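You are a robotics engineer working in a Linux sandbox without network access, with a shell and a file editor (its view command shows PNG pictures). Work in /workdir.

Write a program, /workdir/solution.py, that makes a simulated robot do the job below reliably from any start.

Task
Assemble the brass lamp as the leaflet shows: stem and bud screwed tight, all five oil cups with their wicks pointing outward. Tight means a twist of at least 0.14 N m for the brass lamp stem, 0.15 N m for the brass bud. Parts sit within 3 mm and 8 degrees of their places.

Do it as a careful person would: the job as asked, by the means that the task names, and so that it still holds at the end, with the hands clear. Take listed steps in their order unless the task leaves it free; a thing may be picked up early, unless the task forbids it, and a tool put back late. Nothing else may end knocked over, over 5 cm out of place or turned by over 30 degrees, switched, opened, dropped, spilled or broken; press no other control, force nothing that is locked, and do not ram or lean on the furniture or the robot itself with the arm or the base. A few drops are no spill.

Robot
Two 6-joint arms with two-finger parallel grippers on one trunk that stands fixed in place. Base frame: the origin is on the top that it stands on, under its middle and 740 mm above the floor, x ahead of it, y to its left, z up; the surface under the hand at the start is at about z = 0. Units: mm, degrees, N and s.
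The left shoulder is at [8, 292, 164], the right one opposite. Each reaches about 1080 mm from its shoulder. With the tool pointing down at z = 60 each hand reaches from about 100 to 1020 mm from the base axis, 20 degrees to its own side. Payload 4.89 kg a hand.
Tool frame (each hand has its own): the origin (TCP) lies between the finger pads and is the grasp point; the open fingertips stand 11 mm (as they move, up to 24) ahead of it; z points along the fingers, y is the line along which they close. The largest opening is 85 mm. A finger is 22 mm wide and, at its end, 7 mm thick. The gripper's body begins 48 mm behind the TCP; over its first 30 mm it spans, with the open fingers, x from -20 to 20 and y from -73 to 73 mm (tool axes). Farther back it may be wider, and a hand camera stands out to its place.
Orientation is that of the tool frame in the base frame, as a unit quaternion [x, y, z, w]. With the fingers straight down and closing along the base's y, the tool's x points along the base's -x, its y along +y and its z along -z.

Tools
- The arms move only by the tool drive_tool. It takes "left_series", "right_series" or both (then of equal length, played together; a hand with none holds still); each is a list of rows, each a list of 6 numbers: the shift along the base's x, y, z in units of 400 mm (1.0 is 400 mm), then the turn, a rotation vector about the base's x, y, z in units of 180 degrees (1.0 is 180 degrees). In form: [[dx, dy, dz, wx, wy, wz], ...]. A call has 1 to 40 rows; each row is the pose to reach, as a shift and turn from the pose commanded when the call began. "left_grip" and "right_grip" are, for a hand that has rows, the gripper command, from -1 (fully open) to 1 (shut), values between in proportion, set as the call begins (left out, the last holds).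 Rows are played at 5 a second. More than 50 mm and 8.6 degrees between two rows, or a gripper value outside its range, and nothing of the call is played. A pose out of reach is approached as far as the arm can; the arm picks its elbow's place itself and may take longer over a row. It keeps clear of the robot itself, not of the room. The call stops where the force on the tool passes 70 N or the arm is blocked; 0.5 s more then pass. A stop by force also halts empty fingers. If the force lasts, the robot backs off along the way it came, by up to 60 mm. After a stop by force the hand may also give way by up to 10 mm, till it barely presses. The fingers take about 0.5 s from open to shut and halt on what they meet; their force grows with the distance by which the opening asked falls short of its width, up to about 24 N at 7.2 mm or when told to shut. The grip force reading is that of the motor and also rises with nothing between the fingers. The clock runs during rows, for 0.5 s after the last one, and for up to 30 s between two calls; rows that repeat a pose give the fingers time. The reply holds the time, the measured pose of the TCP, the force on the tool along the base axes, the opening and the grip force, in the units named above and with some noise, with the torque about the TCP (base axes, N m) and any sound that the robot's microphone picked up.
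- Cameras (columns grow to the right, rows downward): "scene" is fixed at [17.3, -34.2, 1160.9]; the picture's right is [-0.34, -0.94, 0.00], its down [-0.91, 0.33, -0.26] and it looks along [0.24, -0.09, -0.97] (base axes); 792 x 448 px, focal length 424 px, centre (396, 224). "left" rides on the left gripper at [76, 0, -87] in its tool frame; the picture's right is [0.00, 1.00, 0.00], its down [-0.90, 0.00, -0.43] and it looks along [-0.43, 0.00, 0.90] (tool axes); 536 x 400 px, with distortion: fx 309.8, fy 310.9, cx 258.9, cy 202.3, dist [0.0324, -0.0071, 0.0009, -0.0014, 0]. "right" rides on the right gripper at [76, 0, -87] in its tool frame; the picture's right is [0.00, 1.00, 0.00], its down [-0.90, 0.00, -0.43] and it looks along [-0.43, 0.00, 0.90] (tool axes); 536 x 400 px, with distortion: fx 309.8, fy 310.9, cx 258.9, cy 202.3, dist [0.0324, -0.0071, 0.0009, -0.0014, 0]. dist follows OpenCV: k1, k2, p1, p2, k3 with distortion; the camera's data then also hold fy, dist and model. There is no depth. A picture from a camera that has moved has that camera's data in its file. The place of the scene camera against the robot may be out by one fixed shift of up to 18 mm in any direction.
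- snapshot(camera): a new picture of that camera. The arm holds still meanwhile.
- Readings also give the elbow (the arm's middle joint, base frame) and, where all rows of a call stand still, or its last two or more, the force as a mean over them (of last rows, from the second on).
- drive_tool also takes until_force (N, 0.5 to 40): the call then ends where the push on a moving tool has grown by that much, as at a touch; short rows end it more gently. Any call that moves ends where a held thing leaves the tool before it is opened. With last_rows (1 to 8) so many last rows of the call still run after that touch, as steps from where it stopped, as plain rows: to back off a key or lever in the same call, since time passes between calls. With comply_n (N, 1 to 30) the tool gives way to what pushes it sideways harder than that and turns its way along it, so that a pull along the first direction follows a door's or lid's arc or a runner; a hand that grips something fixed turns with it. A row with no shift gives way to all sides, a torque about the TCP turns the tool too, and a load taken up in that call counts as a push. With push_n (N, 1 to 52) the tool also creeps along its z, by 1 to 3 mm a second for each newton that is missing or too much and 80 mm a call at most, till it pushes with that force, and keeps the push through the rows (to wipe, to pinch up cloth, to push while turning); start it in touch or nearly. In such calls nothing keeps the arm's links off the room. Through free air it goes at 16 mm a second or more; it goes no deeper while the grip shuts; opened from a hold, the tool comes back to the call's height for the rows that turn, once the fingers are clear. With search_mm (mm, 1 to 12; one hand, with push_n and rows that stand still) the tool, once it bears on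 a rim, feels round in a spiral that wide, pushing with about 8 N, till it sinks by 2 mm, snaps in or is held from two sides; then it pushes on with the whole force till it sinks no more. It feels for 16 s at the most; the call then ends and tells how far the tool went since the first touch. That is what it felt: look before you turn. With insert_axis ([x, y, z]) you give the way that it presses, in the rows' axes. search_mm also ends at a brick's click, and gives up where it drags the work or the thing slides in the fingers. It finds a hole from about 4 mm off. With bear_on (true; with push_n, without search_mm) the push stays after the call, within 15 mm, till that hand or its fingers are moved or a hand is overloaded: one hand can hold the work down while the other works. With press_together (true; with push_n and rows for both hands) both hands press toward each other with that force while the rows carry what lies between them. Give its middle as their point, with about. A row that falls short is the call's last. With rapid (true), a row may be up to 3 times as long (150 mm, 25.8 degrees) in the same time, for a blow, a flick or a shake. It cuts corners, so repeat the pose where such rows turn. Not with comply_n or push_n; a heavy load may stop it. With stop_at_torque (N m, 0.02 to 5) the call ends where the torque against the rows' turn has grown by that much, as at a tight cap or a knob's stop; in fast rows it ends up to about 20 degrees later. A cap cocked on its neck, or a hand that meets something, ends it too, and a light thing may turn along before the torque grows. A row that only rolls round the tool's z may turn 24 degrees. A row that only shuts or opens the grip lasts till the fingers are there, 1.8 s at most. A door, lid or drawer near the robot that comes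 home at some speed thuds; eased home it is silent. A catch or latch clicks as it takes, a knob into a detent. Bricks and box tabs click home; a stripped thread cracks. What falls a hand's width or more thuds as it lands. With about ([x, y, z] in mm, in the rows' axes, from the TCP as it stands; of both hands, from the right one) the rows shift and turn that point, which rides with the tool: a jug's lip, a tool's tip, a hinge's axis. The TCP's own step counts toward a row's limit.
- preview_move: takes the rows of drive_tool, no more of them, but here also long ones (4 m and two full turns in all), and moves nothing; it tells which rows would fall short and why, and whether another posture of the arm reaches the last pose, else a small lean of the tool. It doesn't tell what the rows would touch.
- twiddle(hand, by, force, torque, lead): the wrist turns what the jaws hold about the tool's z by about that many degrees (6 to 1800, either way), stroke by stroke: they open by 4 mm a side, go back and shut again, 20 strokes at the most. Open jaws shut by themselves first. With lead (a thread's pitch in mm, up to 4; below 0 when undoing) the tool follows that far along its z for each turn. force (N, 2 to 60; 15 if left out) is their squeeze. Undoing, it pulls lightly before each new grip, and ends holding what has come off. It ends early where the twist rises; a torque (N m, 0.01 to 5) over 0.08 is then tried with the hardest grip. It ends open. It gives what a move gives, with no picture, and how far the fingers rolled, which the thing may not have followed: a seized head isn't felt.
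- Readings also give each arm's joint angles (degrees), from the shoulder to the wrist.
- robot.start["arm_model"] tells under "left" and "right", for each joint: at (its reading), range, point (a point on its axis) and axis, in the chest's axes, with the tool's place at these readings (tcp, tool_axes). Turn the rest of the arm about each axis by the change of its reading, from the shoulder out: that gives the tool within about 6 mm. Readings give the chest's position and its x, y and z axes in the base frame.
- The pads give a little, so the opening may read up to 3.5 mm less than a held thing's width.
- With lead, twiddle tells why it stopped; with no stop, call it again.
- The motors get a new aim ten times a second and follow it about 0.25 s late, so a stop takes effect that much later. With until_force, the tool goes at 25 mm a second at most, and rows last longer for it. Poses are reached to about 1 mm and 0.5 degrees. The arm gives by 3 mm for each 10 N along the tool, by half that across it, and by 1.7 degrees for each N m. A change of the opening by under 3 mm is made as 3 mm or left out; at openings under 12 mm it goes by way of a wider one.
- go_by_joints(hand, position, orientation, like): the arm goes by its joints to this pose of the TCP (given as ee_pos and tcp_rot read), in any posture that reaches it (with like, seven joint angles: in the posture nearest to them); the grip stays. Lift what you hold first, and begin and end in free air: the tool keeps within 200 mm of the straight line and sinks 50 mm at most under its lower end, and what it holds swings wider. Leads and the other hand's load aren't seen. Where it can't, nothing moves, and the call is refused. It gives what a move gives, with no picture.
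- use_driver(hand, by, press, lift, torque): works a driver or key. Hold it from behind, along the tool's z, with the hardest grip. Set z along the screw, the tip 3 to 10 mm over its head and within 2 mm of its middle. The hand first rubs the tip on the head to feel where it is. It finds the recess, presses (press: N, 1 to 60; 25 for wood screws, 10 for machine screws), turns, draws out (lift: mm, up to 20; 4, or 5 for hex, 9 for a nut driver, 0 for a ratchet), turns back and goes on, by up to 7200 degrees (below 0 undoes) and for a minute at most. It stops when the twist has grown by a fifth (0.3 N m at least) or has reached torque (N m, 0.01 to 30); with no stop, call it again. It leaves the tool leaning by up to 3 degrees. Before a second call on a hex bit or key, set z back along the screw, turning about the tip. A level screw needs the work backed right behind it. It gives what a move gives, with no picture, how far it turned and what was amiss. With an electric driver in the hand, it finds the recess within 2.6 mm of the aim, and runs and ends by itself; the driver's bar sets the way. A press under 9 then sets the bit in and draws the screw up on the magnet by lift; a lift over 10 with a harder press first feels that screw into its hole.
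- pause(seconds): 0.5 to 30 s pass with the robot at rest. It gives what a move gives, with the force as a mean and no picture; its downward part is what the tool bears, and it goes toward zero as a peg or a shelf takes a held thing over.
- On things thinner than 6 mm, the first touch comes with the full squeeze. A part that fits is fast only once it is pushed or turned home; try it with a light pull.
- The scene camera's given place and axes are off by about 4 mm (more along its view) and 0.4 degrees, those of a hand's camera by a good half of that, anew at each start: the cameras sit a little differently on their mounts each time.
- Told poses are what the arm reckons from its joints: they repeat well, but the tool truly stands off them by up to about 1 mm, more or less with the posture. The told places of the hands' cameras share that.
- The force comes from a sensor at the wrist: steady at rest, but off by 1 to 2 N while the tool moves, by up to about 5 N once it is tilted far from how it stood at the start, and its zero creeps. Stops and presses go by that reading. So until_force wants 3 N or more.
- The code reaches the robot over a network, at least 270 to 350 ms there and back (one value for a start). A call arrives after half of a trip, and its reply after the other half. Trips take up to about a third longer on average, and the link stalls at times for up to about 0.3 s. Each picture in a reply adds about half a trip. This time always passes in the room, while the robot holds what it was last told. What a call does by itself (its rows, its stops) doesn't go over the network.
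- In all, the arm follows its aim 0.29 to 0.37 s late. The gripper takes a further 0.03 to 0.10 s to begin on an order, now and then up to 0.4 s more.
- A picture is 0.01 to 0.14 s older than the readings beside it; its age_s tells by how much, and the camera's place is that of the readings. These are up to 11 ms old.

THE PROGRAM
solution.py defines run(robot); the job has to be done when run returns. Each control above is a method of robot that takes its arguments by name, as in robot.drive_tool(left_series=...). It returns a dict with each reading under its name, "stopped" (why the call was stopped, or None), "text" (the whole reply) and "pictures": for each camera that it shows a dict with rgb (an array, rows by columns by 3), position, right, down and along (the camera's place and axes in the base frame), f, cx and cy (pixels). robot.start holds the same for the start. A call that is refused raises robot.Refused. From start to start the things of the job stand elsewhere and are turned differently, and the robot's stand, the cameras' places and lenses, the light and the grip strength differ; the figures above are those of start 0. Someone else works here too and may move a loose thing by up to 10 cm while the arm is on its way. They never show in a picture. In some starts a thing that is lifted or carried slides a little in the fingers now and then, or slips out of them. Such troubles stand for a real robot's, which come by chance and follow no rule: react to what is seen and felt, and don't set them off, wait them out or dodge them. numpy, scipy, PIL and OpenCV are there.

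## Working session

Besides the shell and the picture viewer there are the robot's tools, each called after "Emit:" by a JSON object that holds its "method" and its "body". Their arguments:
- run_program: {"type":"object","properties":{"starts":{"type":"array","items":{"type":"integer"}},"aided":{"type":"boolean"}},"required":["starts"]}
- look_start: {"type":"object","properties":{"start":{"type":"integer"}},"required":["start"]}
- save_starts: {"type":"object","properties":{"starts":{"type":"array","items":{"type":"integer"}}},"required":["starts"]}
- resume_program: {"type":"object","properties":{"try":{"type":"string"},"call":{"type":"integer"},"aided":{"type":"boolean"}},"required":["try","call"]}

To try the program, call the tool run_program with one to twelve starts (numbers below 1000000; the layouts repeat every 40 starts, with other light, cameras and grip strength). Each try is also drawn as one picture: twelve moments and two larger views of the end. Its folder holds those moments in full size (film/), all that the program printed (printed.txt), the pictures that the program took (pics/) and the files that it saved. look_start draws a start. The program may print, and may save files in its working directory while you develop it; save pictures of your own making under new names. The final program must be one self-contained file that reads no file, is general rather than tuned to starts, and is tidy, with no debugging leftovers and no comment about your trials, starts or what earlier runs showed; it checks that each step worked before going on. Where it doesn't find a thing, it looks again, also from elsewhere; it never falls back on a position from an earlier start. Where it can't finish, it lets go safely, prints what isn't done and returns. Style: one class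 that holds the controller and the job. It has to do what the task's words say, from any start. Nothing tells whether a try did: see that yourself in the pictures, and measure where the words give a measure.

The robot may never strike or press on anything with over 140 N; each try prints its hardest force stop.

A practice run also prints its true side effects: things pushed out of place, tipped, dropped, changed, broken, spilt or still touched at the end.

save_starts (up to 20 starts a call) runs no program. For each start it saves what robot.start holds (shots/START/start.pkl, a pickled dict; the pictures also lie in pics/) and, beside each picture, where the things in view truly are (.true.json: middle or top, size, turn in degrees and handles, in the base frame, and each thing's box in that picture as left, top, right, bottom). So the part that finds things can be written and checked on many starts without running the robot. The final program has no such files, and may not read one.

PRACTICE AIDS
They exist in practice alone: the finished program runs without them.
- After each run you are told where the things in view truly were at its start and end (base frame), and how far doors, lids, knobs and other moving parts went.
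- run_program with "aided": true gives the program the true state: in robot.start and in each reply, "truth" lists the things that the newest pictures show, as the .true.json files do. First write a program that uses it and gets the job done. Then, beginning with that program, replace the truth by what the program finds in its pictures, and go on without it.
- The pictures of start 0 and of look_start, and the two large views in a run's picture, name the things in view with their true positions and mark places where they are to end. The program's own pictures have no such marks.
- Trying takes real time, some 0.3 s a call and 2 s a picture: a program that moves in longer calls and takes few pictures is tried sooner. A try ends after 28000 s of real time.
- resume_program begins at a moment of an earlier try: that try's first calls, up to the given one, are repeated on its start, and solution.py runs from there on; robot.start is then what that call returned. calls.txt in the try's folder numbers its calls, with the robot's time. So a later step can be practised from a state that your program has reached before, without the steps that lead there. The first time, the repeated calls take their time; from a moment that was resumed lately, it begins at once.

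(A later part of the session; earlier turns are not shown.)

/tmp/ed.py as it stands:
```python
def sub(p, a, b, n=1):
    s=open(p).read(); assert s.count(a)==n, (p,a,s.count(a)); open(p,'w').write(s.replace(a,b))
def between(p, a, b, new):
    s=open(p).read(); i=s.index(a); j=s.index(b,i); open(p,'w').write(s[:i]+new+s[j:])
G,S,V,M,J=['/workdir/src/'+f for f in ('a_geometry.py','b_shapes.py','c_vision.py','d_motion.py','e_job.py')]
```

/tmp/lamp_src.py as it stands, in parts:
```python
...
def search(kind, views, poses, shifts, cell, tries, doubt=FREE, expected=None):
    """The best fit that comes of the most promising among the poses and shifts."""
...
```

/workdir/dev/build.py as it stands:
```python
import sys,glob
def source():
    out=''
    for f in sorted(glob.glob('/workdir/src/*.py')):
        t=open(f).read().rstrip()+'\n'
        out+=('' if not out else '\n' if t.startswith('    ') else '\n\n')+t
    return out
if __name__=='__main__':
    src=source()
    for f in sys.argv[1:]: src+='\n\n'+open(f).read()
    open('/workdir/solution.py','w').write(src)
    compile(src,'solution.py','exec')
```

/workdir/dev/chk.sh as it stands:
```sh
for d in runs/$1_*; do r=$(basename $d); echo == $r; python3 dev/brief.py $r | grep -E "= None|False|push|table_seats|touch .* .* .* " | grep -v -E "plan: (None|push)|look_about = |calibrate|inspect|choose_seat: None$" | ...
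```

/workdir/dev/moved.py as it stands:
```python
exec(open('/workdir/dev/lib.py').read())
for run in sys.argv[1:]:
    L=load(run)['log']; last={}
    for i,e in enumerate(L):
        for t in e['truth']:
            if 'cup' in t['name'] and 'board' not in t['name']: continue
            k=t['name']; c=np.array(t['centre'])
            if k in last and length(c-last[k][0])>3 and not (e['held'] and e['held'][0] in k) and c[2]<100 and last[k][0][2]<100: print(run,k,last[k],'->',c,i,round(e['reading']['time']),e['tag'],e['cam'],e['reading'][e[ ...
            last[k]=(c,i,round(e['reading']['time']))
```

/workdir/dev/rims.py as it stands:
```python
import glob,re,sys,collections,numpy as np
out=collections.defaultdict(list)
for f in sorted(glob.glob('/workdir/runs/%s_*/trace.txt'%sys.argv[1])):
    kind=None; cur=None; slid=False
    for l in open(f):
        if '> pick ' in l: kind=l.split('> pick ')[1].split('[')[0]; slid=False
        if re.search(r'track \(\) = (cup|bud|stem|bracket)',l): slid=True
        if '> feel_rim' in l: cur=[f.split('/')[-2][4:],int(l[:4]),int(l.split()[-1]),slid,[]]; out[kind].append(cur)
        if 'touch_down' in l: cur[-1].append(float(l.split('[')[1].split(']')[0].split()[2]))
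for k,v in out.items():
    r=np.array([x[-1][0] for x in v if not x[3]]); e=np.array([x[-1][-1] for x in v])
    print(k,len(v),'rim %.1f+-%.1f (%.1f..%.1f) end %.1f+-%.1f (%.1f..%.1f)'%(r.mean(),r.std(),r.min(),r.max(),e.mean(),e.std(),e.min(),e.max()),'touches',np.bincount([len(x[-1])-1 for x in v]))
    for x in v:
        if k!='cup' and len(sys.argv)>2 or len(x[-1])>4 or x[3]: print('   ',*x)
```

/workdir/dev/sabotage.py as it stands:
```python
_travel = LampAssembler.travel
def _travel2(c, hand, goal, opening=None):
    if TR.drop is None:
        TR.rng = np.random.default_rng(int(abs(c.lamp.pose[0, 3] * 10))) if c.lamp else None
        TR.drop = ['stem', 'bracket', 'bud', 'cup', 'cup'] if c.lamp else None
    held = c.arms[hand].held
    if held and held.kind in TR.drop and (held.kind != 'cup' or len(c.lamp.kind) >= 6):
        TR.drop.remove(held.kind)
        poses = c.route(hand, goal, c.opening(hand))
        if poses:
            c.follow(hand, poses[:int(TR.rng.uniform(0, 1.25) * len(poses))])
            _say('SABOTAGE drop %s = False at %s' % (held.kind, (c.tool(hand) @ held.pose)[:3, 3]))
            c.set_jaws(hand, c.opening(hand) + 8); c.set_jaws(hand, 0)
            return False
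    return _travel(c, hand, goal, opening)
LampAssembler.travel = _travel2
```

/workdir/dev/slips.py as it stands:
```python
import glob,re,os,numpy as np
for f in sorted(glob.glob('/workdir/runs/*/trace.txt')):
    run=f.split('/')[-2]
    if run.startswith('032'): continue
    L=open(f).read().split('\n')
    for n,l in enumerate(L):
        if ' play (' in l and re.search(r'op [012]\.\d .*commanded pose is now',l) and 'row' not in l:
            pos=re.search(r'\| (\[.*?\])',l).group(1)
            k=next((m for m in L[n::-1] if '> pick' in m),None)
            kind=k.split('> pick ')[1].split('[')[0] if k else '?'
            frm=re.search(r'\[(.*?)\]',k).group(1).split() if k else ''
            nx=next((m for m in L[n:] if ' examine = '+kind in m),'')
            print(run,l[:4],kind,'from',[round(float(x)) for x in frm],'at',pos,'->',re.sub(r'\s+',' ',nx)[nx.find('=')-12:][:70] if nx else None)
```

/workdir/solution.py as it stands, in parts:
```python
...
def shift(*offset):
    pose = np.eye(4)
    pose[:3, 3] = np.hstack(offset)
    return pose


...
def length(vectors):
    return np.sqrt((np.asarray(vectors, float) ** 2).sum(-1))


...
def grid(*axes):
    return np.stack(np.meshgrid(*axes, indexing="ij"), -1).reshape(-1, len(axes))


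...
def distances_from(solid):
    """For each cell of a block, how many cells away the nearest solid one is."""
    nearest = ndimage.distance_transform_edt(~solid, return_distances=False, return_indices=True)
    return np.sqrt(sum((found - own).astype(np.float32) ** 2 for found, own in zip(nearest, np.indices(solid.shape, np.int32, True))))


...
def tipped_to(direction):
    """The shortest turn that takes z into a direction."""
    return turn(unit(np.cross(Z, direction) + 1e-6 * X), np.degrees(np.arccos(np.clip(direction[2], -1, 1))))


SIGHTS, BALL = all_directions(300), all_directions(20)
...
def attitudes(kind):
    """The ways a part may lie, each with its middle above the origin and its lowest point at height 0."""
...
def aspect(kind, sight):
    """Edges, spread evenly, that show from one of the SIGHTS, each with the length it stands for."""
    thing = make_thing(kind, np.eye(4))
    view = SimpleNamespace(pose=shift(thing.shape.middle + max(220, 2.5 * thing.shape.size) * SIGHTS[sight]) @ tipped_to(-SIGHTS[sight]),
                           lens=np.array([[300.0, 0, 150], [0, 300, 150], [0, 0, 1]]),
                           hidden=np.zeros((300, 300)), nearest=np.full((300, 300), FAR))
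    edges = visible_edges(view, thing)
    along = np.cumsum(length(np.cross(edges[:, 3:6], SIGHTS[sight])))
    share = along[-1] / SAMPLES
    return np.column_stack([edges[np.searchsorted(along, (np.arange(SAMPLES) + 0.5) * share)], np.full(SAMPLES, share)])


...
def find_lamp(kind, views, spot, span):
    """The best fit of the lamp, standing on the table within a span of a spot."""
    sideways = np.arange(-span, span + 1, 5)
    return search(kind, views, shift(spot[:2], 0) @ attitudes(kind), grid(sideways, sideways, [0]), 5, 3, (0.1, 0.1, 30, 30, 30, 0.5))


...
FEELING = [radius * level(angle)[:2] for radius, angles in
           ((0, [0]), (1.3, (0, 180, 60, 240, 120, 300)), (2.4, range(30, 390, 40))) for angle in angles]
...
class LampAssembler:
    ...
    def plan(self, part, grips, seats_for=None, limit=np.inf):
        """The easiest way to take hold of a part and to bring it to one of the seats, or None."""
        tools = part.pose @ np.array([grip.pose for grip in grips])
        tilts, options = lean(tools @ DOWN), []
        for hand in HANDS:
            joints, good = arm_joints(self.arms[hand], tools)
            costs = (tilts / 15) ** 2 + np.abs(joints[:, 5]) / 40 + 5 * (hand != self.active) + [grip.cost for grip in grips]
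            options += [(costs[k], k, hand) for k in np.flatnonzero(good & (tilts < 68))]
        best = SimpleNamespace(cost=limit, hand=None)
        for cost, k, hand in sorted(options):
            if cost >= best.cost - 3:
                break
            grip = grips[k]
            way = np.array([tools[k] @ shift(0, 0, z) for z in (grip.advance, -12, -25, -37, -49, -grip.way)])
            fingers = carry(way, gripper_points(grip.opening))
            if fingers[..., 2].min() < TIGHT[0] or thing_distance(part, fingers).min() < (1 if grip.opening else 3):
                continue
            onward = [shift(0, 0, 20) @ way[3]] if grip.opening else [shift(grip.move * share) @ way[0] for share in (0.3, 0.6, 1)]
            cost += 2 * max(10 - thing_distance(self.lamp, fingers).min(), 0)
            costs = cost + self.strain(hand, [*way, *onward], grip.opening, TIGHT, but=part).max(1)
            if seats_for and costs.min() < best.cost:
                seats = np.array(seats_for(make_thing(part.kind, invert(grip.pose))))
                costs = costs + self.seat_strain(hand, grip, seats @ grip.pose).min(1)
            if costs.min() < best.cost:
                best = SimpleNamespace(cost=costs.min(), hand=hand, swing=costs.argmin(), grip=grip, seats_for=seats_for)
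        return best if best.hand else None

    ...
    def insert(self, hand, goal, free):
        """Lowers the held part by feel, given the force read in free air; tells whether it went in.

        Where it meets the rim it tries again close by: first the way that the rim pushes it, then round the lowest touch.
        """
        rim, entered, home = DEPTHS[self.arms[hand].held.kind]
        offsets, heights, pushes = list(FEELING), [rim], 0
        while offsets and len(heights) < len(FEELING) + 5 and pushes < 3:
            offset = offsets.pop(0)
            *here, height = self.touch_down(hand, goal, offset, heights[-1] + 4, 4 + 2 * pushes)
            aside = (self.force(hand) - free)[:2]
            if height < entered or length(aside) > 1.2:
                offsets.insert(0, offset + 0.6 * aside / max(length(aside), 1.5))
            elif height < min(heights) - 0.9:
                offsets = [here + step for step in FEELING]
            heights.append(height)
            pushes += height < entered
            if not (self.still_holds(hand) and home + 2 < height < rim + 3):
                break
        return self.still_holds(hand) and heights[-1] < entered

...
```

Emit:
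{"method": "run_program", "body": {"starts": [106,77,107,108,109,111,112], "aided": true}}

```text
start 106: the program ran to its end; ended at 1559 s after 472 calls; force stops 0; side effects: none; picture: runs/034_start106/film.png
truly, at the start (base frame, mm): brass lamp foot middle [287.0, -25.0, 24.0], turned -84.0 degrees; five-armed brass bracket middle [331.0, 249.0, 33.0], turned -96.0 degrees; brass oil cup middle [132.0, -94.0, 15.0], turned -179.0 degrees; brass oil cup middle [316.0, -297.0, 24.0], turned -94.0 degrees; brass oil cup middle [417.0, 19.0, 15.0], turned 52.0 degrees; brass oil cup middle [308.0, -168.0, 11.0], turned 106.0 degrees; brass lamp stem middle [201.0, 191.0, 80.0], turned -96.0 degrees; brass bud middle [211.0, 301.0, 42.0], turned -96.0 degrees; brass lamp leaflet middle [604.0, -16.0, 133.0], turned -88.0 degrees; oil cup board middle [319.0, -318.0, 10.0], turned -94.0 degrees
truly, at the end (base frame, mm): brass lamp foot middle [285.0, -26.0, 24.0], turned -88.0 degrees; five-armed brass bracket middle [283.0, -20.0, 134.0], turned -161.0 degrees; brass oil cup middle [261.0, 43.0, 145.0], turned -160.0 degrees; brass oil cup middle [213.0, -27.0, 145.0], turned -90.0 degrees; brass oil cup middle [264.0, -96.0, 145.0], turned -16.0 degrees; brass oil cup middle [345.0, -66.0, 145.0], turned 55.0 degrees; brass oil cup middle [343.0, 19.0, 145.0], turned 128.0 degrees; brass lamp stem middle [285.0, -26.0, 96.0], turned -131.0 degrees; brass bud middle [285.0, -26.0, 169.0], turned 117.0 degrees
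The lamp is assembled.
cpu 149 s, 552 MB, 128 looks

start 77: the program ran to its end; ended at 1261 s after 390 calls; force stops 0; side effects: none; picture: runs/034_start77/film.png
truly, at the start (base frame, mm): brass lamp foot middle [321.0, 59.0, 24.0], turned -94.0 degrees; five-armed brass bracket middle [345.0, 395.0, 33.0], turned -78.0 degrees; brass oil cup middle [407.0, -75.0, 9.0], turned 101.0 degrees; brass oil cup middle [325.0, -195.0, 24.0], turned -90.0 degrees; brass oil cup middle [90.0, -23.0, 15.0], turned 112.0 degrees; brass oil cup middle [491.0, -252.0, 15.0], turned -60.0 degrees; brass lamp stem middle [238.0, 301.0, 80.0], turned -78.0 degrees; brass bud middle [215.0, 409.0, 42.0], turned -78.0 degrees; brass lamp leaflet middle [599.0, 81.0, 133.0], turned -87.0 degrees; oil cup board middle [330.0, -215.0, 10.0], turned -90.0 degrees; stem board middle [307.0, 387.0, 16.0], turned -78.0 degrees
truly, at the end (base frame, mm): brass lamp foot middle [320.0, 62.0, 24.0], turned -110.0 degrees; five-armed brass bracket middle [318.0, 68.0, 134.0], turned -164.0 degrees; brass oil cup middle [377.0, 18.0, 145.0], turned 51.0 degrees; brass oil cup middle [247.0, 64.0, 145.0], turned -91.0 degrees; brass oil cup middle [295.0, -6.0, 145.0], turned -19.0 degrees; brass oil cup middle [379.0, 103.0, 145.0], turned 125.0 degrees; brass oil cup middle [299.0, 132.0, 145.0], turned -162.0 degrees; brass lamp stem middle [320.0, 62.0, 96.0], turned -124.0 degrees; brass bud middle [320.0, 62.0, 169.0], turned 105.0 degrees
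The lamp is assembled.
cpu 119 s, 548 MB, 112 looks

start 107: the program ran to its end; ended at 1068 s after 327 calls; force stops 0; side effects: none; picture: runs/034_start107/film.png
truly, at the start (base frame, mm): brass lamp foot middle [288.0, -32.0, 24.0], turned -89.0 degrees; five-armed brass bracket middle [354.0, 278.0, 33.0], turned -93.0 degrees; brass oil cup middle [420.0, -91.0, 15.0], turned 24.0 degrees; brass oil cup middle [512.0, -378.0, 15.0], turned 50.0 degrees; brass oil cup middle [325.0, -295.0, 24.0], turned -90.0 degrees; brass oil cup middle [424.0, -163.0, 9.0], turned -135.0 degrees; brass oil cup middle [129.0, -221.0, 15.0], turned -131.0 degrees; brass lamp stem middle [227.0, 215.0, 80.0], turned -93.0 degrees; brass bud middle [232.0, 324.0, 42.0], turned -93.0 degrees; brass lamp leaflet middle [612.0, -14.0, 133.0], turned -90.0 degrees; stem board middle [315.0, 280.0, 16.0], turned -93.0 degrees; oil cup board middle [330.0, -315.0, 10.0], turned -90.0 degrees
truly, at the end (base frame, mm): brass lamp foot middle [288.0, -30.0, 24.0], turned -107.0 degrees; five-armed brass bracket middle [287.0, -23.0, 134.0], turned -167.0 degrees; brass oil cup middle [271.0, 41.0, 145.0], turned -167.0 degrees; brass oil cup middle [343.0, -77.0, 145.0], turned 49.0 degrees; brass oil cup middle [260.0, -97.0, 145.0], turned -23.0 degrees; brass oil cup middle [216.0, -24.0, 145.0], turned -96.0 degrees; brass oil cup middle [350.0, 8.0, 145.0], turned 123.0 degrees; brass lamp stem middle [288.0, -30.0, 96.0], turned -132.0 degrees; brass bud middle [288.0, -30.0, 169.0], turned 95.0 degrees
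The lamp is assembled.
cpu 87 s, 542 MB, 90 looks

start 108: the program ran to its end; ended at 1188 s after 364 calls; force stops 0; side effects: none; picture: runs/034_start108/film.png
truly, at the start (base frame, mm): brass lamp foot middle [324.0, -155.0, 24.0], turned -111.0 degrees; five-armed brass bracket middle [364.0, 160.0, 33.0], turned -90.0 degrees; brass oil cup middle [32.0, -189.0, 15.0], turned 156.0 degrees; brass oil cup middle [161.0, -518.0, 9.0], turned -79.0 degrees; brass oil cup middle [326.0, -395.0, 24.0], turned -90.0 degrees; brass oil cup middle [554.0, -423.0, 15.0], turned 15.0 degrees; brass oil cup middle [307.0, -560.0, 14.0], turned 131.0 degrees; brass lamp stem middle [240.0, 91.0, 80.0], turned -90.0 degrees; brass bud middle [240.0, 201.0, 42.0], turned -90.0 degrees; brass lamp leaflet middle [598.0, -136.0, 133.0], turned -89.0 degrees; stem board middle [325.0, 160.0, 16.0], turned -90.0 degrees
truly, at the end (base frame, mm): brass lamp foot middle [323.0, -154.0, 24.0], turned -112.0 degrees; five-armed brass bracket middle [317.0, -154.0, 134.0], turned -93.0 degrees; brass oil cup middle [383.0, -115.0, 145.0], turned 123.0 degrees; brass oil cup middle [297.0, -222.0, 145.0], turned -23.0 degrees; brass oil cup middle [304.0, -85.0, 145.0], turned -164.0 degrees; brass oil cup middle [379.0, -200.0, 145.0], turned 51.0 degrees; brass oil cup middle [251.0, -151.0, 145.0], turned -93.0 degrees; brass lamp stem middle [323.0, -154.0, 96.0], turned -93.0 degrees; brass bud middle [323.0, -154.0, 169.0], turned -144.0 degrees
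The lamp is assembled.
cpu 87 s, 543 MB, 91 looks

start 109: the program ran to its end; ended at 1120 s after 348 calls; force stops 0; side effects: none; picture: runs/034_start109/film.png
truly, at the start (base frame, mm): brass lamp foot middle [306.0, 29.0, 24.0], turned -104.0 degrees; five-armed brass bracket middle [349.0, 330.0, 33.0], turned -83.0 degrees; brass oil cup middle [214.0, -228.0, 24.0], turned -83.0 degrees; brass oil cup middle [625.0, -256.0, 15.0], turned -111.0 degrees; brass oil cup middle [305.0, -266.0, 24.0], turned -83.0 degrees; brass oil cup middle [95.0, -54.0, 15.0], turned 174.0 degrees; brass oil cup middle [419.0, -404.0, 11.0], turned 123.0 degrees; brass lamp stem middle [234.0, 246.0, 80.0], turned -83.0 degrees; brass bud middle [221.0, 355.0, 42.0], turned -83.0 degrees; brass lamp leaflet middle [600.0, 3.0, 133.0], turned -90.0 degrees; oil cup board middle [312.0, -285.0, 10.0], turned -83.0 degrees
truly, at the end (base frame, mm): brass lamp foot middle [305.0, 31.0, 24.0], turned -115.0 degrees; five-armed brass bracket middle [303.0, 37.0, 134.0], turned -161.0 degrees; brass oil cup middle [283.0, -38.0, 145.0], turned -18.0 degrees; brass oil cup middle [233.0, 31.0, 145.0], turned -90.0 degrees; brass oil cup middle [364.0, -10.0, 145.0], turned 54.0 degrees; brass oil cup middle [363.0, 74.0, 145.0], turned 127.0 degrees; brass oil cup middle [282.0, 100.0, 145.0], turned -161.0 degrees; brass lamp stem middle [305.0, 31.0, 96.0], turned -120.0 degrees; brass bud middle [305.0, 31.0, 169.0], turned -140.0 degrees
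The lamp is assembled.
cpu 89 s, 554 MB, 97 looks

start 111: the program ran to its end; ended at 1044 s after 325 calls; force stops 0; side effects: none; picture: runs/034_start111/film.png
truly, at the start (base frame, mm): brass lamp foot middle [285.0, 89.0, 24.0], turned -106.0 degrees; five-armed brass bracket middle [335.0, 390.0, 33.0], turned -86.0 degrees; brass oil cup middle [351.0, -45.0, 15.0], turned 103.0 degrees; brass oil cup middle [56.0, -267.0, 15.0], turned 117.0 degrees; brass oil cup middle [433.0, -12.0, 15.0], turned -124.0 degrees; brass oil cup middle [576.0, -198.0, 15.0], turned 148.0 degrees; brass lamp stem middle [216.0, 312.0, 80.0], turned -86.0 degrees; brass bud middle [208.0, 422.0, 42.0], turned -86.0 degrees; brass lamp leaflet middle [587.0, 86.0, 133.0], turned -90.0 degrees; oil cup board middle [330.0, -215.0, 10.0], turned -90.0 degrees; stem board middle [296.0, 387.0, 16.0], turned -86.0 degrees
truly, at the end (base frame, mm): brass lamp foot middle [284.0, 92.0, 24.0], turned -108.0 degrees; five-armed brass bracket middle [282.0, 98.0, 134.0], turned -162.0 degrees; brass oil cup middle [342.0, 134.0, 145.0], turned 125.0 degrees; brass oil cup middle [261.0, 161.0, 145.0], turned -162.0 degrees; brass oil cup middle [261.0, 23.0, 145.0], turned -18.0 degrees; brass oil cup middle [211.0, 92.0, 145.0], turned -90.0 degrees; brass oil cup middle [342.0, 49.0, 145.0], turned 53.0 degrees; brass lamp stem middle [284.0, 92.0, 96.0], turned -116.0 degrees; brass bud middle [284.0, 92.0, 169.0], turned 88.0 degrees
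The lamp is assembled.
cpu 83 s, 551 MB, 87 looks

start 112: the program ran to its end; ended at 1163 s after 372 calls; force stops 0; side effects: none; picture: runs/034_start112/film.png
truly, at the start (base frame, mm): brass lamp foot middle [292.0, 87.0, 24.0], turned -92.0 degrees; five-armed brass bracket middle [368.0, 372.0, 33.0], turned -91.0 degrees; brass oil cup middle [357.0, -73.0, 9.0], turned 142.0 degrees; brass oil cup middle [42.0, -256.0, 15.0], turned -134.0 degrees; brass oil cup middle [325.0, -195.0, 24.0], turned -90.0 degrees; brass oil cup middle [496.0, -246.0, 9.0], turned 43.0 degrees; brass lamp stem middle [243.0, 303.0, 80.0], turned -91.0 degrees; brass bud middle [244.0, 413.0, 42.0], turned -91.0 degrees; brass lamp leaflet middle [597.0, 61.0, 133.0], turned -93.0 degrees; stem board middle [329.0, 372.0, 16.0], turned -91.0 degrees; oil cup board middle [330.0, -215.0, 10.0], turned -90.0 degrees
truly, at the end (base frame, mm): brass lamp foot middle [290.0, 87.0, 24.0], turned -93.0 degrees; five-armed brass bracket middle [288.0, 94.0, 134.0], turned -165.0 degrees; brass oil cup middle [350.0, 127.0, 145.0], turned 124.0 degrees; brass oil cup middle [346.0, 43.0, 145.0], turned 51.0 degrees; brass oil cup middle [218.0, 92.0, 145.0], turned -94.0 degrees; brass oil cup middle [271.0, 158.0, 145.0], turned -164.0 degrees; brass oil cup middle [264.0, 20.0, 145.0], turned -22.0 degrees; brass lamp stem middle [290.0, 87.0, 96.0], turned -121.0 degrees; brass bud middle [290.0, 87.0, 169.0], turned 177.0 degrees
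The lamp is assembled.
cpu 92 s, 547 MB, 99 looks
```

```bash
cd /workdir; bash dev/chk.sh 034 14; python3 dev/rims.py 034 | cut -c1-120; python3 dev/slips.py | grep ^034 | cut -c1-170
```

```text
== 034_start106
745 track_held = False
750 track_held = False
756 track_held = False
759 put_on_lamp = False
1050 plan: plan(right sw0 cost 149 pitch 90 w42 op51 table_seats)
1050 > push cup[169.5 -341.7 3. ] L47.1 Y-19.4 <truth [161.0, -343.0, 15.0] tilt 47>
1106 push = True
1138 plan: plan(right sw0 cost 212 pitch 105 w42 op51 table_seats)
1138 > push cup[135.4 -314. 3.6] L47.5 Y30.5 <truth [128.0, -311.0, 15.0] tilt 47>
1206 push = True
1238 plan: plan(right sw0 cost 120 pitch -60 w42 op51 table_seats)
1265 play (right, [10]) = False | [95.8, -258.2, 82.2] F [0.3, -0.5, -0.8] op 0.0 e tool; the commanded pose is now the measured o
1265 pick = False
1294 examine = None
== 034_start107
== 034_start108
927 plan: plan(right sw0 cost 68 pitch 75 w42 op51 table_seats)
948 track_held = False
== 034_start109
926 > push cup[407.1 -399.4 1.5] L47.5 Y41.3 <truth [419.0, -404.0, 11.0] tilt 47>
968 push = True
978 plan: plan(right sw0 cost 42 pitch 45 w42 op51 table_seats)
== 034_start111
== 034_start112
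648 > push cup[346.9 -80.9 1.7] L47.6 Y72.5 <truth [357.0, -73.0, 9.0] tilt 47>
693 push = True
== 034_start77
364 play (left, [7]) = False | [352.9, 396.3, 75.8] F [-0.5, 0.4, 0.1] op 0.0 e tool; the commanded pose is now the measured one
364 pick = False
752 play (left, [18]) = False | [322.8, -129.6, 109.2] F [-0.2, 0.7, 0.4] op 0.0 e tool; the commanded pose is now the measured on
752 travel (left, pose[252.6 63.7 248.7] tilt 0) = False | [322.8, -129.6, 109.2] F [-0.2, 0.7, 0.4] op 0.0 e tool; the commanded 
762 examine = None
982 track_held = False
1068 play (left, [24]) = False | [129.2, -202.1, 93.3] F [0.8, 1.1, 1.2] op 0.0 e tool; the commanded pose is now the measured one
1068 travel (left, pose[255.4 66.6 242.8] tilt 16) = False | [129.2, -202.1, 93.3] F [0.8, 1.1, 1.2] op 0.0 e tool; the commanded 
1094 examine = None
1122 plan: plan(right sw0 cost 46 pitch 75 w42 op58 table_seats)
034_start106 n4 t619 0,0,0 | end (0, 0, -1)
034_start107 n4 t635 -1,0,0 | end (-1, 0, 0)
034_start108 n3 t611 -3,-,- | n4 t622 -3,0,0 | end (-3, 0, 0)
034_start109 n4 t648 1,0,0 | end (1, 0, 0)
034_start111 n4 t630 0,0,0 | end (0, 0, 0)
034_start112 n3 t631 -3,-,- | n4 t641 -3,0,0 | end (-3, 0, 0)
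034_start77 n4 t651 -1,0,0 | end (-1, 0, 0)
stem 7 rim 11.3+-0.0 (11.3..11.3) end 5.1+-0.2 (4.8..5.3) touches [0 5 1 0 0 1]
    start106 163 0 True [10.9, 5.3]
    start107 162 1 True [11.4, 10.8, 5.0]
    start108 154 0 True [11.3, 5.2]
    start111 156 16 True [11.4, 5.1]
    start112 149 15 True [10.7, 10.7, 10.0, 10.8, 10.7, 4.8]
    start77 160 15 True [10.8, 5.2]
bracket 7 rim 35.6+-0.2 (35.3..36.0) end 0.2+-0.1 (-0.1..0.3) touches [0 1 2 1 1 0 0 2]
    start106 374 1 True [35.3, 6.7, 0.3]
    start109 371 0 False [36.0, 23.4, 24.0, 23.4, 0.2]
    start111 370 0 False [35.6, 23.4, 23.4, 26.2, 24.0, 27.5, 26.2, 0.3]
    start112 380 0 False [35.3, 23.2, 23.2, 23.7, 22.9, 23.9, 23.5, 0.3]
bud 7 rim 9.5+-0.3 (9.2..10.0) end 5.2+-0.3 (4.9..5.9) touches [0 2 2 1 1 1]
    start107 454 15 True [9.5, 9.5, 5.3]
    start108 443 0 True [8.6, 5.0]
    start109 454 15 False [9.4, 9.0, 9.5, 9.5, 9.4, 5.9]
    start111 456 30 True [10.3, 8.9, 5.0]
    start112 462 15 False [10.0, 8.7, 8.5, 9.4, 5.2]
    start77 475 29 True [10.0, 9.5, 8.1, 4.9]
cup 37 rim 11.1+-0.5 (9.6..11.9) end 0.2+-0.3 (-0.1..1.9) touches [ 0 17  5  4  4  3  1  1  0  0  1  0  0  0  0  0  0  1
    start106 659 1 False [10.6, 8.9, 9.3, 9.2, 11.0, 0.1]
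    start106 813 0 True [11.5, 0.4]
    start106 864 0 True [11.1, 0.1]
    start106 999 0 False [10.9, 11.2, 11.2, 6.0, 0.2]
    start107 750 0 False [10.8, 10.0, 11.0, 11.0, 10.2, 9.4, 9.4, 0.1]
    start107 928 15 False [10.9, 9.9, 9.1, 10.9, 0.0]
    start108 664 0 True [9.6, 10.9, 9.9, 11.1, 11.2, 11.1, 11.0, 11.1, 11.0, 9.7, 11.2, 11.1, 11.1, 11.0, 11.0, 10.9, 10
    start108 811 11 True [8.0, 0.0]
    start108 1021 30 False [9.6, 10.8, 11.0, 10.7, 10.9, 10.9, 10.9, 11.2, 10.1, 9.2, -0.1]
    start111 665 0 False [10.9, 9.0, 9.2, 10.6, 0.1]
    start111 799 0 False [11.1, 10.1, 9.5, 11.0, 10.0, 9.6, 0.0]
    start111 985 15 True [10.7, 9.6, 0.1]
    start112 737 16 True [12.1, 0.0]
    start112 804 29 True [10.1, 10.7, 8.9, -0.1]
    start112 862 1 False [10.4, 9.7, 9.1, 9.0, 0.3]
    start77 819 30 True [12.1, 9.9, 9.1, 10.8, 6.6, 0.3]
    start77 901 30 False [11.3, 9.4, 9.7, 10.0, 11.2, 0.1]
    start77 995 30 True [10.7, 0.3]
034_start106 1265 cup from [104, -281, 4] at [95.8, -258.2, 82.2] ->  examine = cup[ 37.4 -279.1 30.3] lean 178.5 yaw 115.9 <truth [35.0, -
034_start77  364 bracket from [352, 396, 20] at [352.9, 396.3, 75.8] -> examine = bracket[351.4 396.1 19.8] lean 0.0 yaw 46.8 <err [ 1.1 -0.1 
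034_start77  752 cup from [331, -195, 9] at [322.8, -129.6, 109.2] -> examine = cup[ 483.3 -249.6 1.7] lean 47.6 yaw -130.2 <truth [491.0, -
034_start77 1068 cup from [59, -266, 0] at [129.2, -202.1, 93.3] -> examine = cup[ 96.3 -221. 2. ] lean 46.8 yaw -110.5 <truth [89.0, -232
```

```bash
cd /workdir && python3 dev/inserts.py "03[01]" | grep -v "^  "; python3 dev/inserts.py "029" | grep -v "^  "; awk '$1>=645 && $1<=760' runs/034_start108/trace.txt | grep -E "fit =|track \(|sight_seat|feel_rim|touch_down|examine =|misfit" | cut -c1-120 | head -34;  awk '$1>=355 && $1<=430' runs/034_start111/trace.txt | grep -E "fit =|track \(|sight_seat|feel_rim|touch_down|examine =|misfit|play" | cut -c1-120 | head -30
```

```text
stem 14 first try 11, <=3: 13, failed 0 mean along/across [ 0.02 -0.02]
bracket 14 first try 3, <=3: 8, failed 0 mean along/across [ 0.75 -0.37]
bud 15 first try 5, <=3: 9, failed 1 mean along/across [0.07 0.29]
cup 72 first try 45, <=3: 56, failed 3 mean along/across [ 0.1  -0.18]
stem 7 first try 6, <=3: 7, failed 0 mean along/across [-1.1 -0.4]
bracket 7 first try 6, <=3: 6, failed 0 mean along/across [0.47 0.2 ]
bud 7 first try 3, <=3: 6, failed 0 mean along/across [0.25 0.42]
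cup 35 first try 24, <=3: 33, failed 0 mean along/across [0.11 0.04]
 651   54    fit = cup[22.1  0.8 31. ] lean 144.7 yaw 0.3 q 0.39 e 80
 651   54    track () = cup[22.2  0.2 30.2] lean 144.0 yaw -0.9 q 0.42 e 94
 658   54     fit = cup[22.1  0.8 30.9] lean 144.1 yaw 0.5 q 0.35 e 55
 658   55     track () = cup[22.1  0.3 30.4] lean 144.0 yaw 0.9 q 0.39 e 65
 658   55    track () = lamp4[ 322.9 -153.8    0.2] lean 0.0 yaw 33.4 q 0.34 e 247 <err [-0.1  0.2  0.2]>
 658   55    sight_seat () = pose[304.  -88.4 168.2] tilt 0
 664   55     fit = cup[22.1  0.8 30.9] lean 144.2 yaw 0.5 q 0.35 e 55
 664   55     track () = cup[22.1  0.2 30.3] lean 144.2 yaw 0.6 q 0.40 e 69
 664   56    track () = lamp4[ 322.7 -152.7    0.4] lean 0.1 yaw 33.2 q 0.36 e 228 <err [-0.3  1.3  0.4]>
 664   56    sight_seat () = pose[303.9 -87.3 168.5] tilt 0
 664   56    > feel_rim left, pose[303.9 -87.3 168.5] tilt 0
 670   56     touch_down () = [4.  0.9 9.6]
 670   56    feel_rim = pose[304.  -87.4 167.1] tilt 0
 674   56     touch_down () = [-0.1 -0.2 10.9]
 678   56     touch_down () = [ 1.4 -0.9  9.9]
 681   56     touch_down () = [ 1.7  0.7 11.1]
 685   56     touch_down () = [-1.4  0.  11.2]
 688   56     touch_down () = [-0.4  0.  11.1]
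 692   56     touch_down () = [ 0.5  0.7 11. ]
 696   56     touch_down () = [-0.9 -1.1 11.1]
 699   56     touch_down () = [-0.5  1.1 11. ]
 703   56     touch_down () = [ 1.2 -1.3  9.7]
 706   56     touch_down () = [ 1.9  1.3 11.2]
 710   56     touch_down () = [ 0.4  2.  11.1]
 714   56     touch_down () = [-1.1  2.  11.1]
 717   56     touch_down () = [-1.9  1.9 11. ]
 721   56     touch_down () = [-2.6 -1.  11. ]
 724   56     touch_down () = [-1.5 -2.  10.9]
 728   56     touch_down () = [ 0.  -2.2 10.8]
 733   56     touch_down () = [ 1.5 -2.3  0.2]
 745   57    track () = lamp4[ 322.9 -153.5    0.4] lean 0.1 yaw 33.4 q 0.34 e 344 <err [-0.1  0.5  0.4]>
 745   58   examine = cup[304.9 -88.8 130. ] lean 0.0 yaw 106.2 <err [-0.4  0.5  0. ] 0>
 745   58  misfit () = socket 1 aside 0.8 above -0.4 turned 0.8
 360   41    fit = bracket[21.  -0.3 31. ] lean 146.2 yaw 163.5 q 0.57 e 344
 366   41     fit = bracket[20.9 -0.4 30.9] lean 146.3 yaw 163.5 q 0.52 e 282
 366   42    track () = lamp2[284.1  91.7   0.1] lean 0.1 yaw -0.0 q 0.42 e 364 <err [ 0.1 -0.3  0.1]>
 366   42    sight_seat () = pose[284.5  91.8 158.4] tilt 0
 370   42     fit = bracket[20.9 -0.4 30.9] lean 146.3 yaw 163.5 q 0.51 e 269
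 370   42    track () = lamp2[284.3  91.6   0.2] lean 0.1 yaw 0.0 q 0.39 e 324 <err [ 0.3 -0.4  0.2]>
 370   42    sight_seat () = pose[284.7  91.7 158.3] tilt 0
 370   42    > feel_rim left, pose[284.7  91.7 158.3] tilt 0
 376   42     play (left, [35]) = False | [288.6, 94.2, 193.9] F [0.4, -0.3, -3.2] op 27.8 es on the row's line, as far 
 376   42     touch_down () = [ 3.9  2.5 35.6]
 376   42    feel_rim = pose[284.7  91.7 158.3] tilt 0
 381   42     play (left, [30]) = False | [284.7, 91.8, 181.7] F [0.4, 0.1, -3.0] op 27.8 es on the row's line, as far a
 381   42     touch_down () = [-0.   0.1 23.4]
 384   42     play (left, [22]) = False | [284.6, 91.0, 181.7] F [0.2, -0.2, -3.2] op 27.8 es on the row's line, as far 
 384   42     touch_down () = [-0.1 -0.7 23.4]
 388   42     play (left, [21]) = False | [285.5, 92.0, 184.5] F [-0.1, -0.5, -3.8] op 27.8 es on the row's line, as far
 388   42     touch_down () = [ 0.8  0.3 26.2]
 391   42     play (left, [23]) = False | [284.0, 91.9, 182.3] F [1.2, -0.7, -3.6] op 27.8 es on the row's line, as far 
 391   42     touch_down () = [-0.7  0.2 24. ]
 394   42     play (left, [22]) = False | [284.6, 92.6, 185.8] F [0.5, -1.7, -3.6] op 27.8 es on the row's line, as far 
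 394   42     touch_down () = [-0.1  0.9 27.5]
 398   42     play (left, [24]) = False | [285.2, 92.2, 184.5] F [0.6, -0.7, -4.4] op 27.8 es on the row's line, as far 
 398   42     touch_down () = [ 0.5  0.5 26.2]
 405   42     play (left, [24]) = False | [284.5, 91.0, 158.6] F [0.4, -0.9, -3.0] op 27.8 es on the row's line, as far 
 405   42     touch_down () = [-0.2 -0.7  0.3]
 416   43    track () = lamp2[284.1  91.5   0.1] lean 0.2 yaw -0.1 q 0.40 e 285 <err [ 0.1 -0.5  0.1]>
 416   44   examine = bracket[284.2  91.8 120.7] lean 0.1 yaw -36.1 <err [ 0.2 -0.1 -0.3] -0>
 416   44  misfit () = socket 0 aside 0.6 above -0.4 turned 0.1
 427   45   examine = bud[209.3 421.3  19.6] lean 0.0 yaw 14.9 <err [ 1.3 -0.7 -0.4]>
 427   45  misfit () = socket 0 aside 338.1 above -127.5 turned 0.0
```

```bash
cd /workdir && cat > /tmp/t.py <<'EOF'
import glob,re,collections,numpy as np
np.set_printoptions(precision=1,suppress=True,linewidth=170)
D=collections.defaultdict(list)
for f in sorted(glob.glob('/workdir/runs/03[34]_*/trace.txt')):
    kind=None; T=None
    for l in open(f):
        if '> pick ' in l: kind=l.split('> pick ')[1].split('[')[0]
        m=re.search(r'\| (\[.*?\]) F (\[.*?\])',l)
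        if m: F=np.array(eval(m.group(2)))
        if '> insert' in l: T=[]; free=np.array([float(x) for x in l.rsplit('[',1)[1].split(']')[0].split()])
        if 'touch_down' in l and T is not None: T.append((np.array([float(x) for x in l.split('[')[1].split(']')[0].split()]),F-free))
        if 'insert = ' in l:
            if 'True' in l:
                for p,F in T[:-1]:
                    d=T[-1][0][:2]-p[:2]; n=np.hypot(*d); u=d/max(n,1e-6)
                    D[kind].append((n,p[2]+(-1.2 if kind=='cup' and '033' in f else 0)*-1,F[:2]@u,F[0]*u[1]-F[1]*u[0],F[2]))
            T=None
for k,v in D.items():
    v=np.array(v); print(k,len(v))
    for lo,hi in((0,.6),(.6,1),(1,1.4),(1.4,1.8),(1.8,2.3),(2.3,3),(3,9)):
        w=v[(v[:,0]>=lo)&(v[:,0]<hi)]
        if len(w): print('  d %.1f-%.1f n %d h %s  Fto %.1f+-%.1f Facross +-%.1f Fz %.1f'%(lo,hi,len(w),np.percentile(w[:,1],(0,25,50,75,100)),w[:,2].mean(),w[:,2].std(),w[:,3].std(),w[:,4].mean()))
EOF
python3 /tmp/t.py
```

```text
cup 98
  d 0.0-0.6 n 22 h [6.  9.2 9.3 9.5 9.9]  Fto 0.5+-0.8 Facross +-1.1 Fz -0.3
  d 0.6-1.0 n 18 h [ 6.6  9.   9.3  9.7 10.2]  Fto 0.8+-0.8 Facross +-1.0 Fz 0.1
  d 1.0-1.4 n 15 h [ 9.   9.1  9.7 10.  10.7]  Fto 0.8+-0.6 Facross +-0.7 Fz 0.3
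  d 1.4-1.8 n 12 h [ 9.   9.8 10.2 10.8 11. ]  Fto 0.7+-0.5 Facross +-0.6 Fz 0.6
  d 1.8-2.3 n 7 h [10.7 10.8 10.9 11.  11.2]  Fto 0.5+-0.3 Facross +-0.4 Fz 1.1
  d 2.3-3.0 n 10 h [10.6 10.9 11.1 11.1 11.2]  Fto 0.2+-0.7 Facross +-0.4 Fz 1.1
  d 3.0-9.0 n 14 h [10.8 10.9 11.  11.1 11.2]  Fto 0.4+-0.4 Facross +-0.5 Fz 1.1
bracket 20
  d 0.0-0.6 n 4 h [ 6.7 16.4 21.3 23.  23.4]  Fto 0.4+-0.6 Facross +-0.3 Fz -0.1
  d 0.6-1.0 n 10 h [22.9 23.2 23.3 23.4 24. ]  Fto 0.9+-1.0 Facross +-1.1 Fz -0.1
  d 1.0-1.4 n 3 h [23.9 23.9 24.  25.1 26.2]  Fto 0.2+-0.3 Facross +-0.1 Fz -0.1
  d 1.4-1.8 n 3 h [23.7 24.9 26.2 26.9 27.5]  Fto 0.9+-0.3 Facross +-0.3 Fz 0.1
bud 16
  d 0.0-0.6 n 2 h [8.6 8.6 8.6 8.7 8.7]  Fto 0.7+-0.1 Facross +-0.6 Fz 0.2
  d 0.6-1.0 n 1 h [8.1 8.1 8.1 8.1 8.1]  Fto -0.4+-0.0 Facross +-0.0 Fz 0.0
  d 1.0-1.4 n 4 h [8.5 8.6 8.8 9.1 9.6]  Fto 0.4+-0.8 Facross +-0.4 Fz 0.8
  d 1.4-1.8 n 4 h [9.5 9.5 9.5 9.6 9.7]  Fto 0.3+-0.2 Facross +-0.3 Fz 1.7
  d 1.8-2.3 n 1 h [9. 9. 9. 9. 9.]  Fto 1.0+-0.0 Facross +-0.0 Fz 1.0
  d 2.3-3.0 n 3 h [9.4 9.4 9.5 9.6 9.7]  Fto 0.0+-0.1 Facross +-0.2 Fz 1.6
  d 3.0-9.0 n 1 h [9.4 9.4 9.4 9.4 9.4]  Fto 0.1+-0.0 Facross +-0.0 Fz 1.4
stem 6
  d 0.6-1.0 n 1 h [11.2 11.2 11.2 11.2 11.2]  Fto -0.2+-0.0 Facross +-0.0 Fz 0.9
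  d 1.0-1.4 n 1 h [10.7 10.7 10.7 10.7 10.7]  Fto -0.0+-0.0 Facross +-0.0 Fz 1.1
  d 1.4-1.8 n 2 h [10.  10.2 10.4 10.6 10.8]  Fto 0.3+-0.2 Facross +-0.3 Fz 0.4
  d 1.8-2.3 n 1 h [10.8 10.8 10.8 10.8 10.8]  Fto -0.2+-0.0 Facross +-0.0 Fz 1.0
  d 2.3-3.0 n 1 h [10.7 10.7 10.7 10.7 10.7]  Fto -0.2+-0.0 Facross +-0.0 Fz 0.9
```

```bash
cd /workdir && cat > /tmp/e6.py <<'EOF'
exec(open('/tmp/ed.py').read())
sub(J,'''            if height < entered or length(aside) > 1.2:
                offsets.insert(0, offset + 0.6 * aside / max(length(aside), 1.5))
            elif height < min(heights) - 0.9:
                offsets = [here + step for step in FEELING]
''','''            if entered <= height < min(heights) - 0.7:
                offsets = [here + step for step in FEELING]
            if height < entered or length(aside) > 1.2:
                offsets.insert(0, offset + 0.6 * aside / max(length(aside), 1.5))
''')
sub(S,'''    return np.sqrt(sum((found - own).astype(np.float32) ** 2 for found, own in zip(nearest, np.indices(solid.shape, np.int32, True))))
''','''    cells = np.indices(solid.shape, np.int32, sparse=True)
    return np.sqrt(sum((found - own).astype(np.float32) ** 2 for found, own in zip(nearest, cells)))
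''')
sub(V,'''    view = SimpleNamespace(pose=shift(thing.shape.middle + max(220, 2.5 * thing.shape.size) * SIGHTS[sight]) @ tipped_to(-SIGHTS[sight]),
                           lens=np.array([[300.0, 0, 150], [0, 300, 150], [0, 0, 1]]),
''','''    camera = shift(thing.shape.middle + max(220, 2.5 * thing.shape.size) * SIGHTS[sight]) @ tipped_to(-SIGHTS[sight])
    view = SimpleNamespace(pose=camera, lens=np.array([[300.0, 0, 150], [0, 300, 150], [0, 0, 1]]),
''')
sub(V,'''    return search(kind, views, shift(spot[:2], 0) @ attitudes(kind), grid(sideways, sideways, [0]), 5, 3, (0.1, 0.1, 30, 30, 30, 0.5))
''','''    poses, shifts = shift(spot[:2], 0) @ attitudes(kind), grid(sideways, sideways, [0])
    return search(kind, views, poses, shifts, 5, 3, (0.1, 0.1, 30, 30, 30, 0.5))
''')
sub(J,'''            onward = [shift(0, 0, 20) @ way[3]] if grip.opening else [shift(grip.move * share) @ way[0] for share in (0.3, 0.6, 1)]
''','''            onward = ([shift(0, 0, 20) @ way[3]] if grip.opening
                      else [shift(grip.move * share) @ way[0] for share in (0.3, 0.6, 1)])
''')
sub('/workdir/dev/sabotage.py',"uniform(0, 1.25)","uniform(0.1, 0.9)")
EOF
python3 /tmp/e6.py; cp -r src /tmp/src_035; python3 dev/build.py; awk 'length>125' solution.py | wc -l;  awk 'length>120' solution.py | wc -l; python3 dev/build.py dev/trace.py dev/sabotage.py; python3 dev/plantest.py "[3]"
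```

```text
12
32
321.364 MB
```

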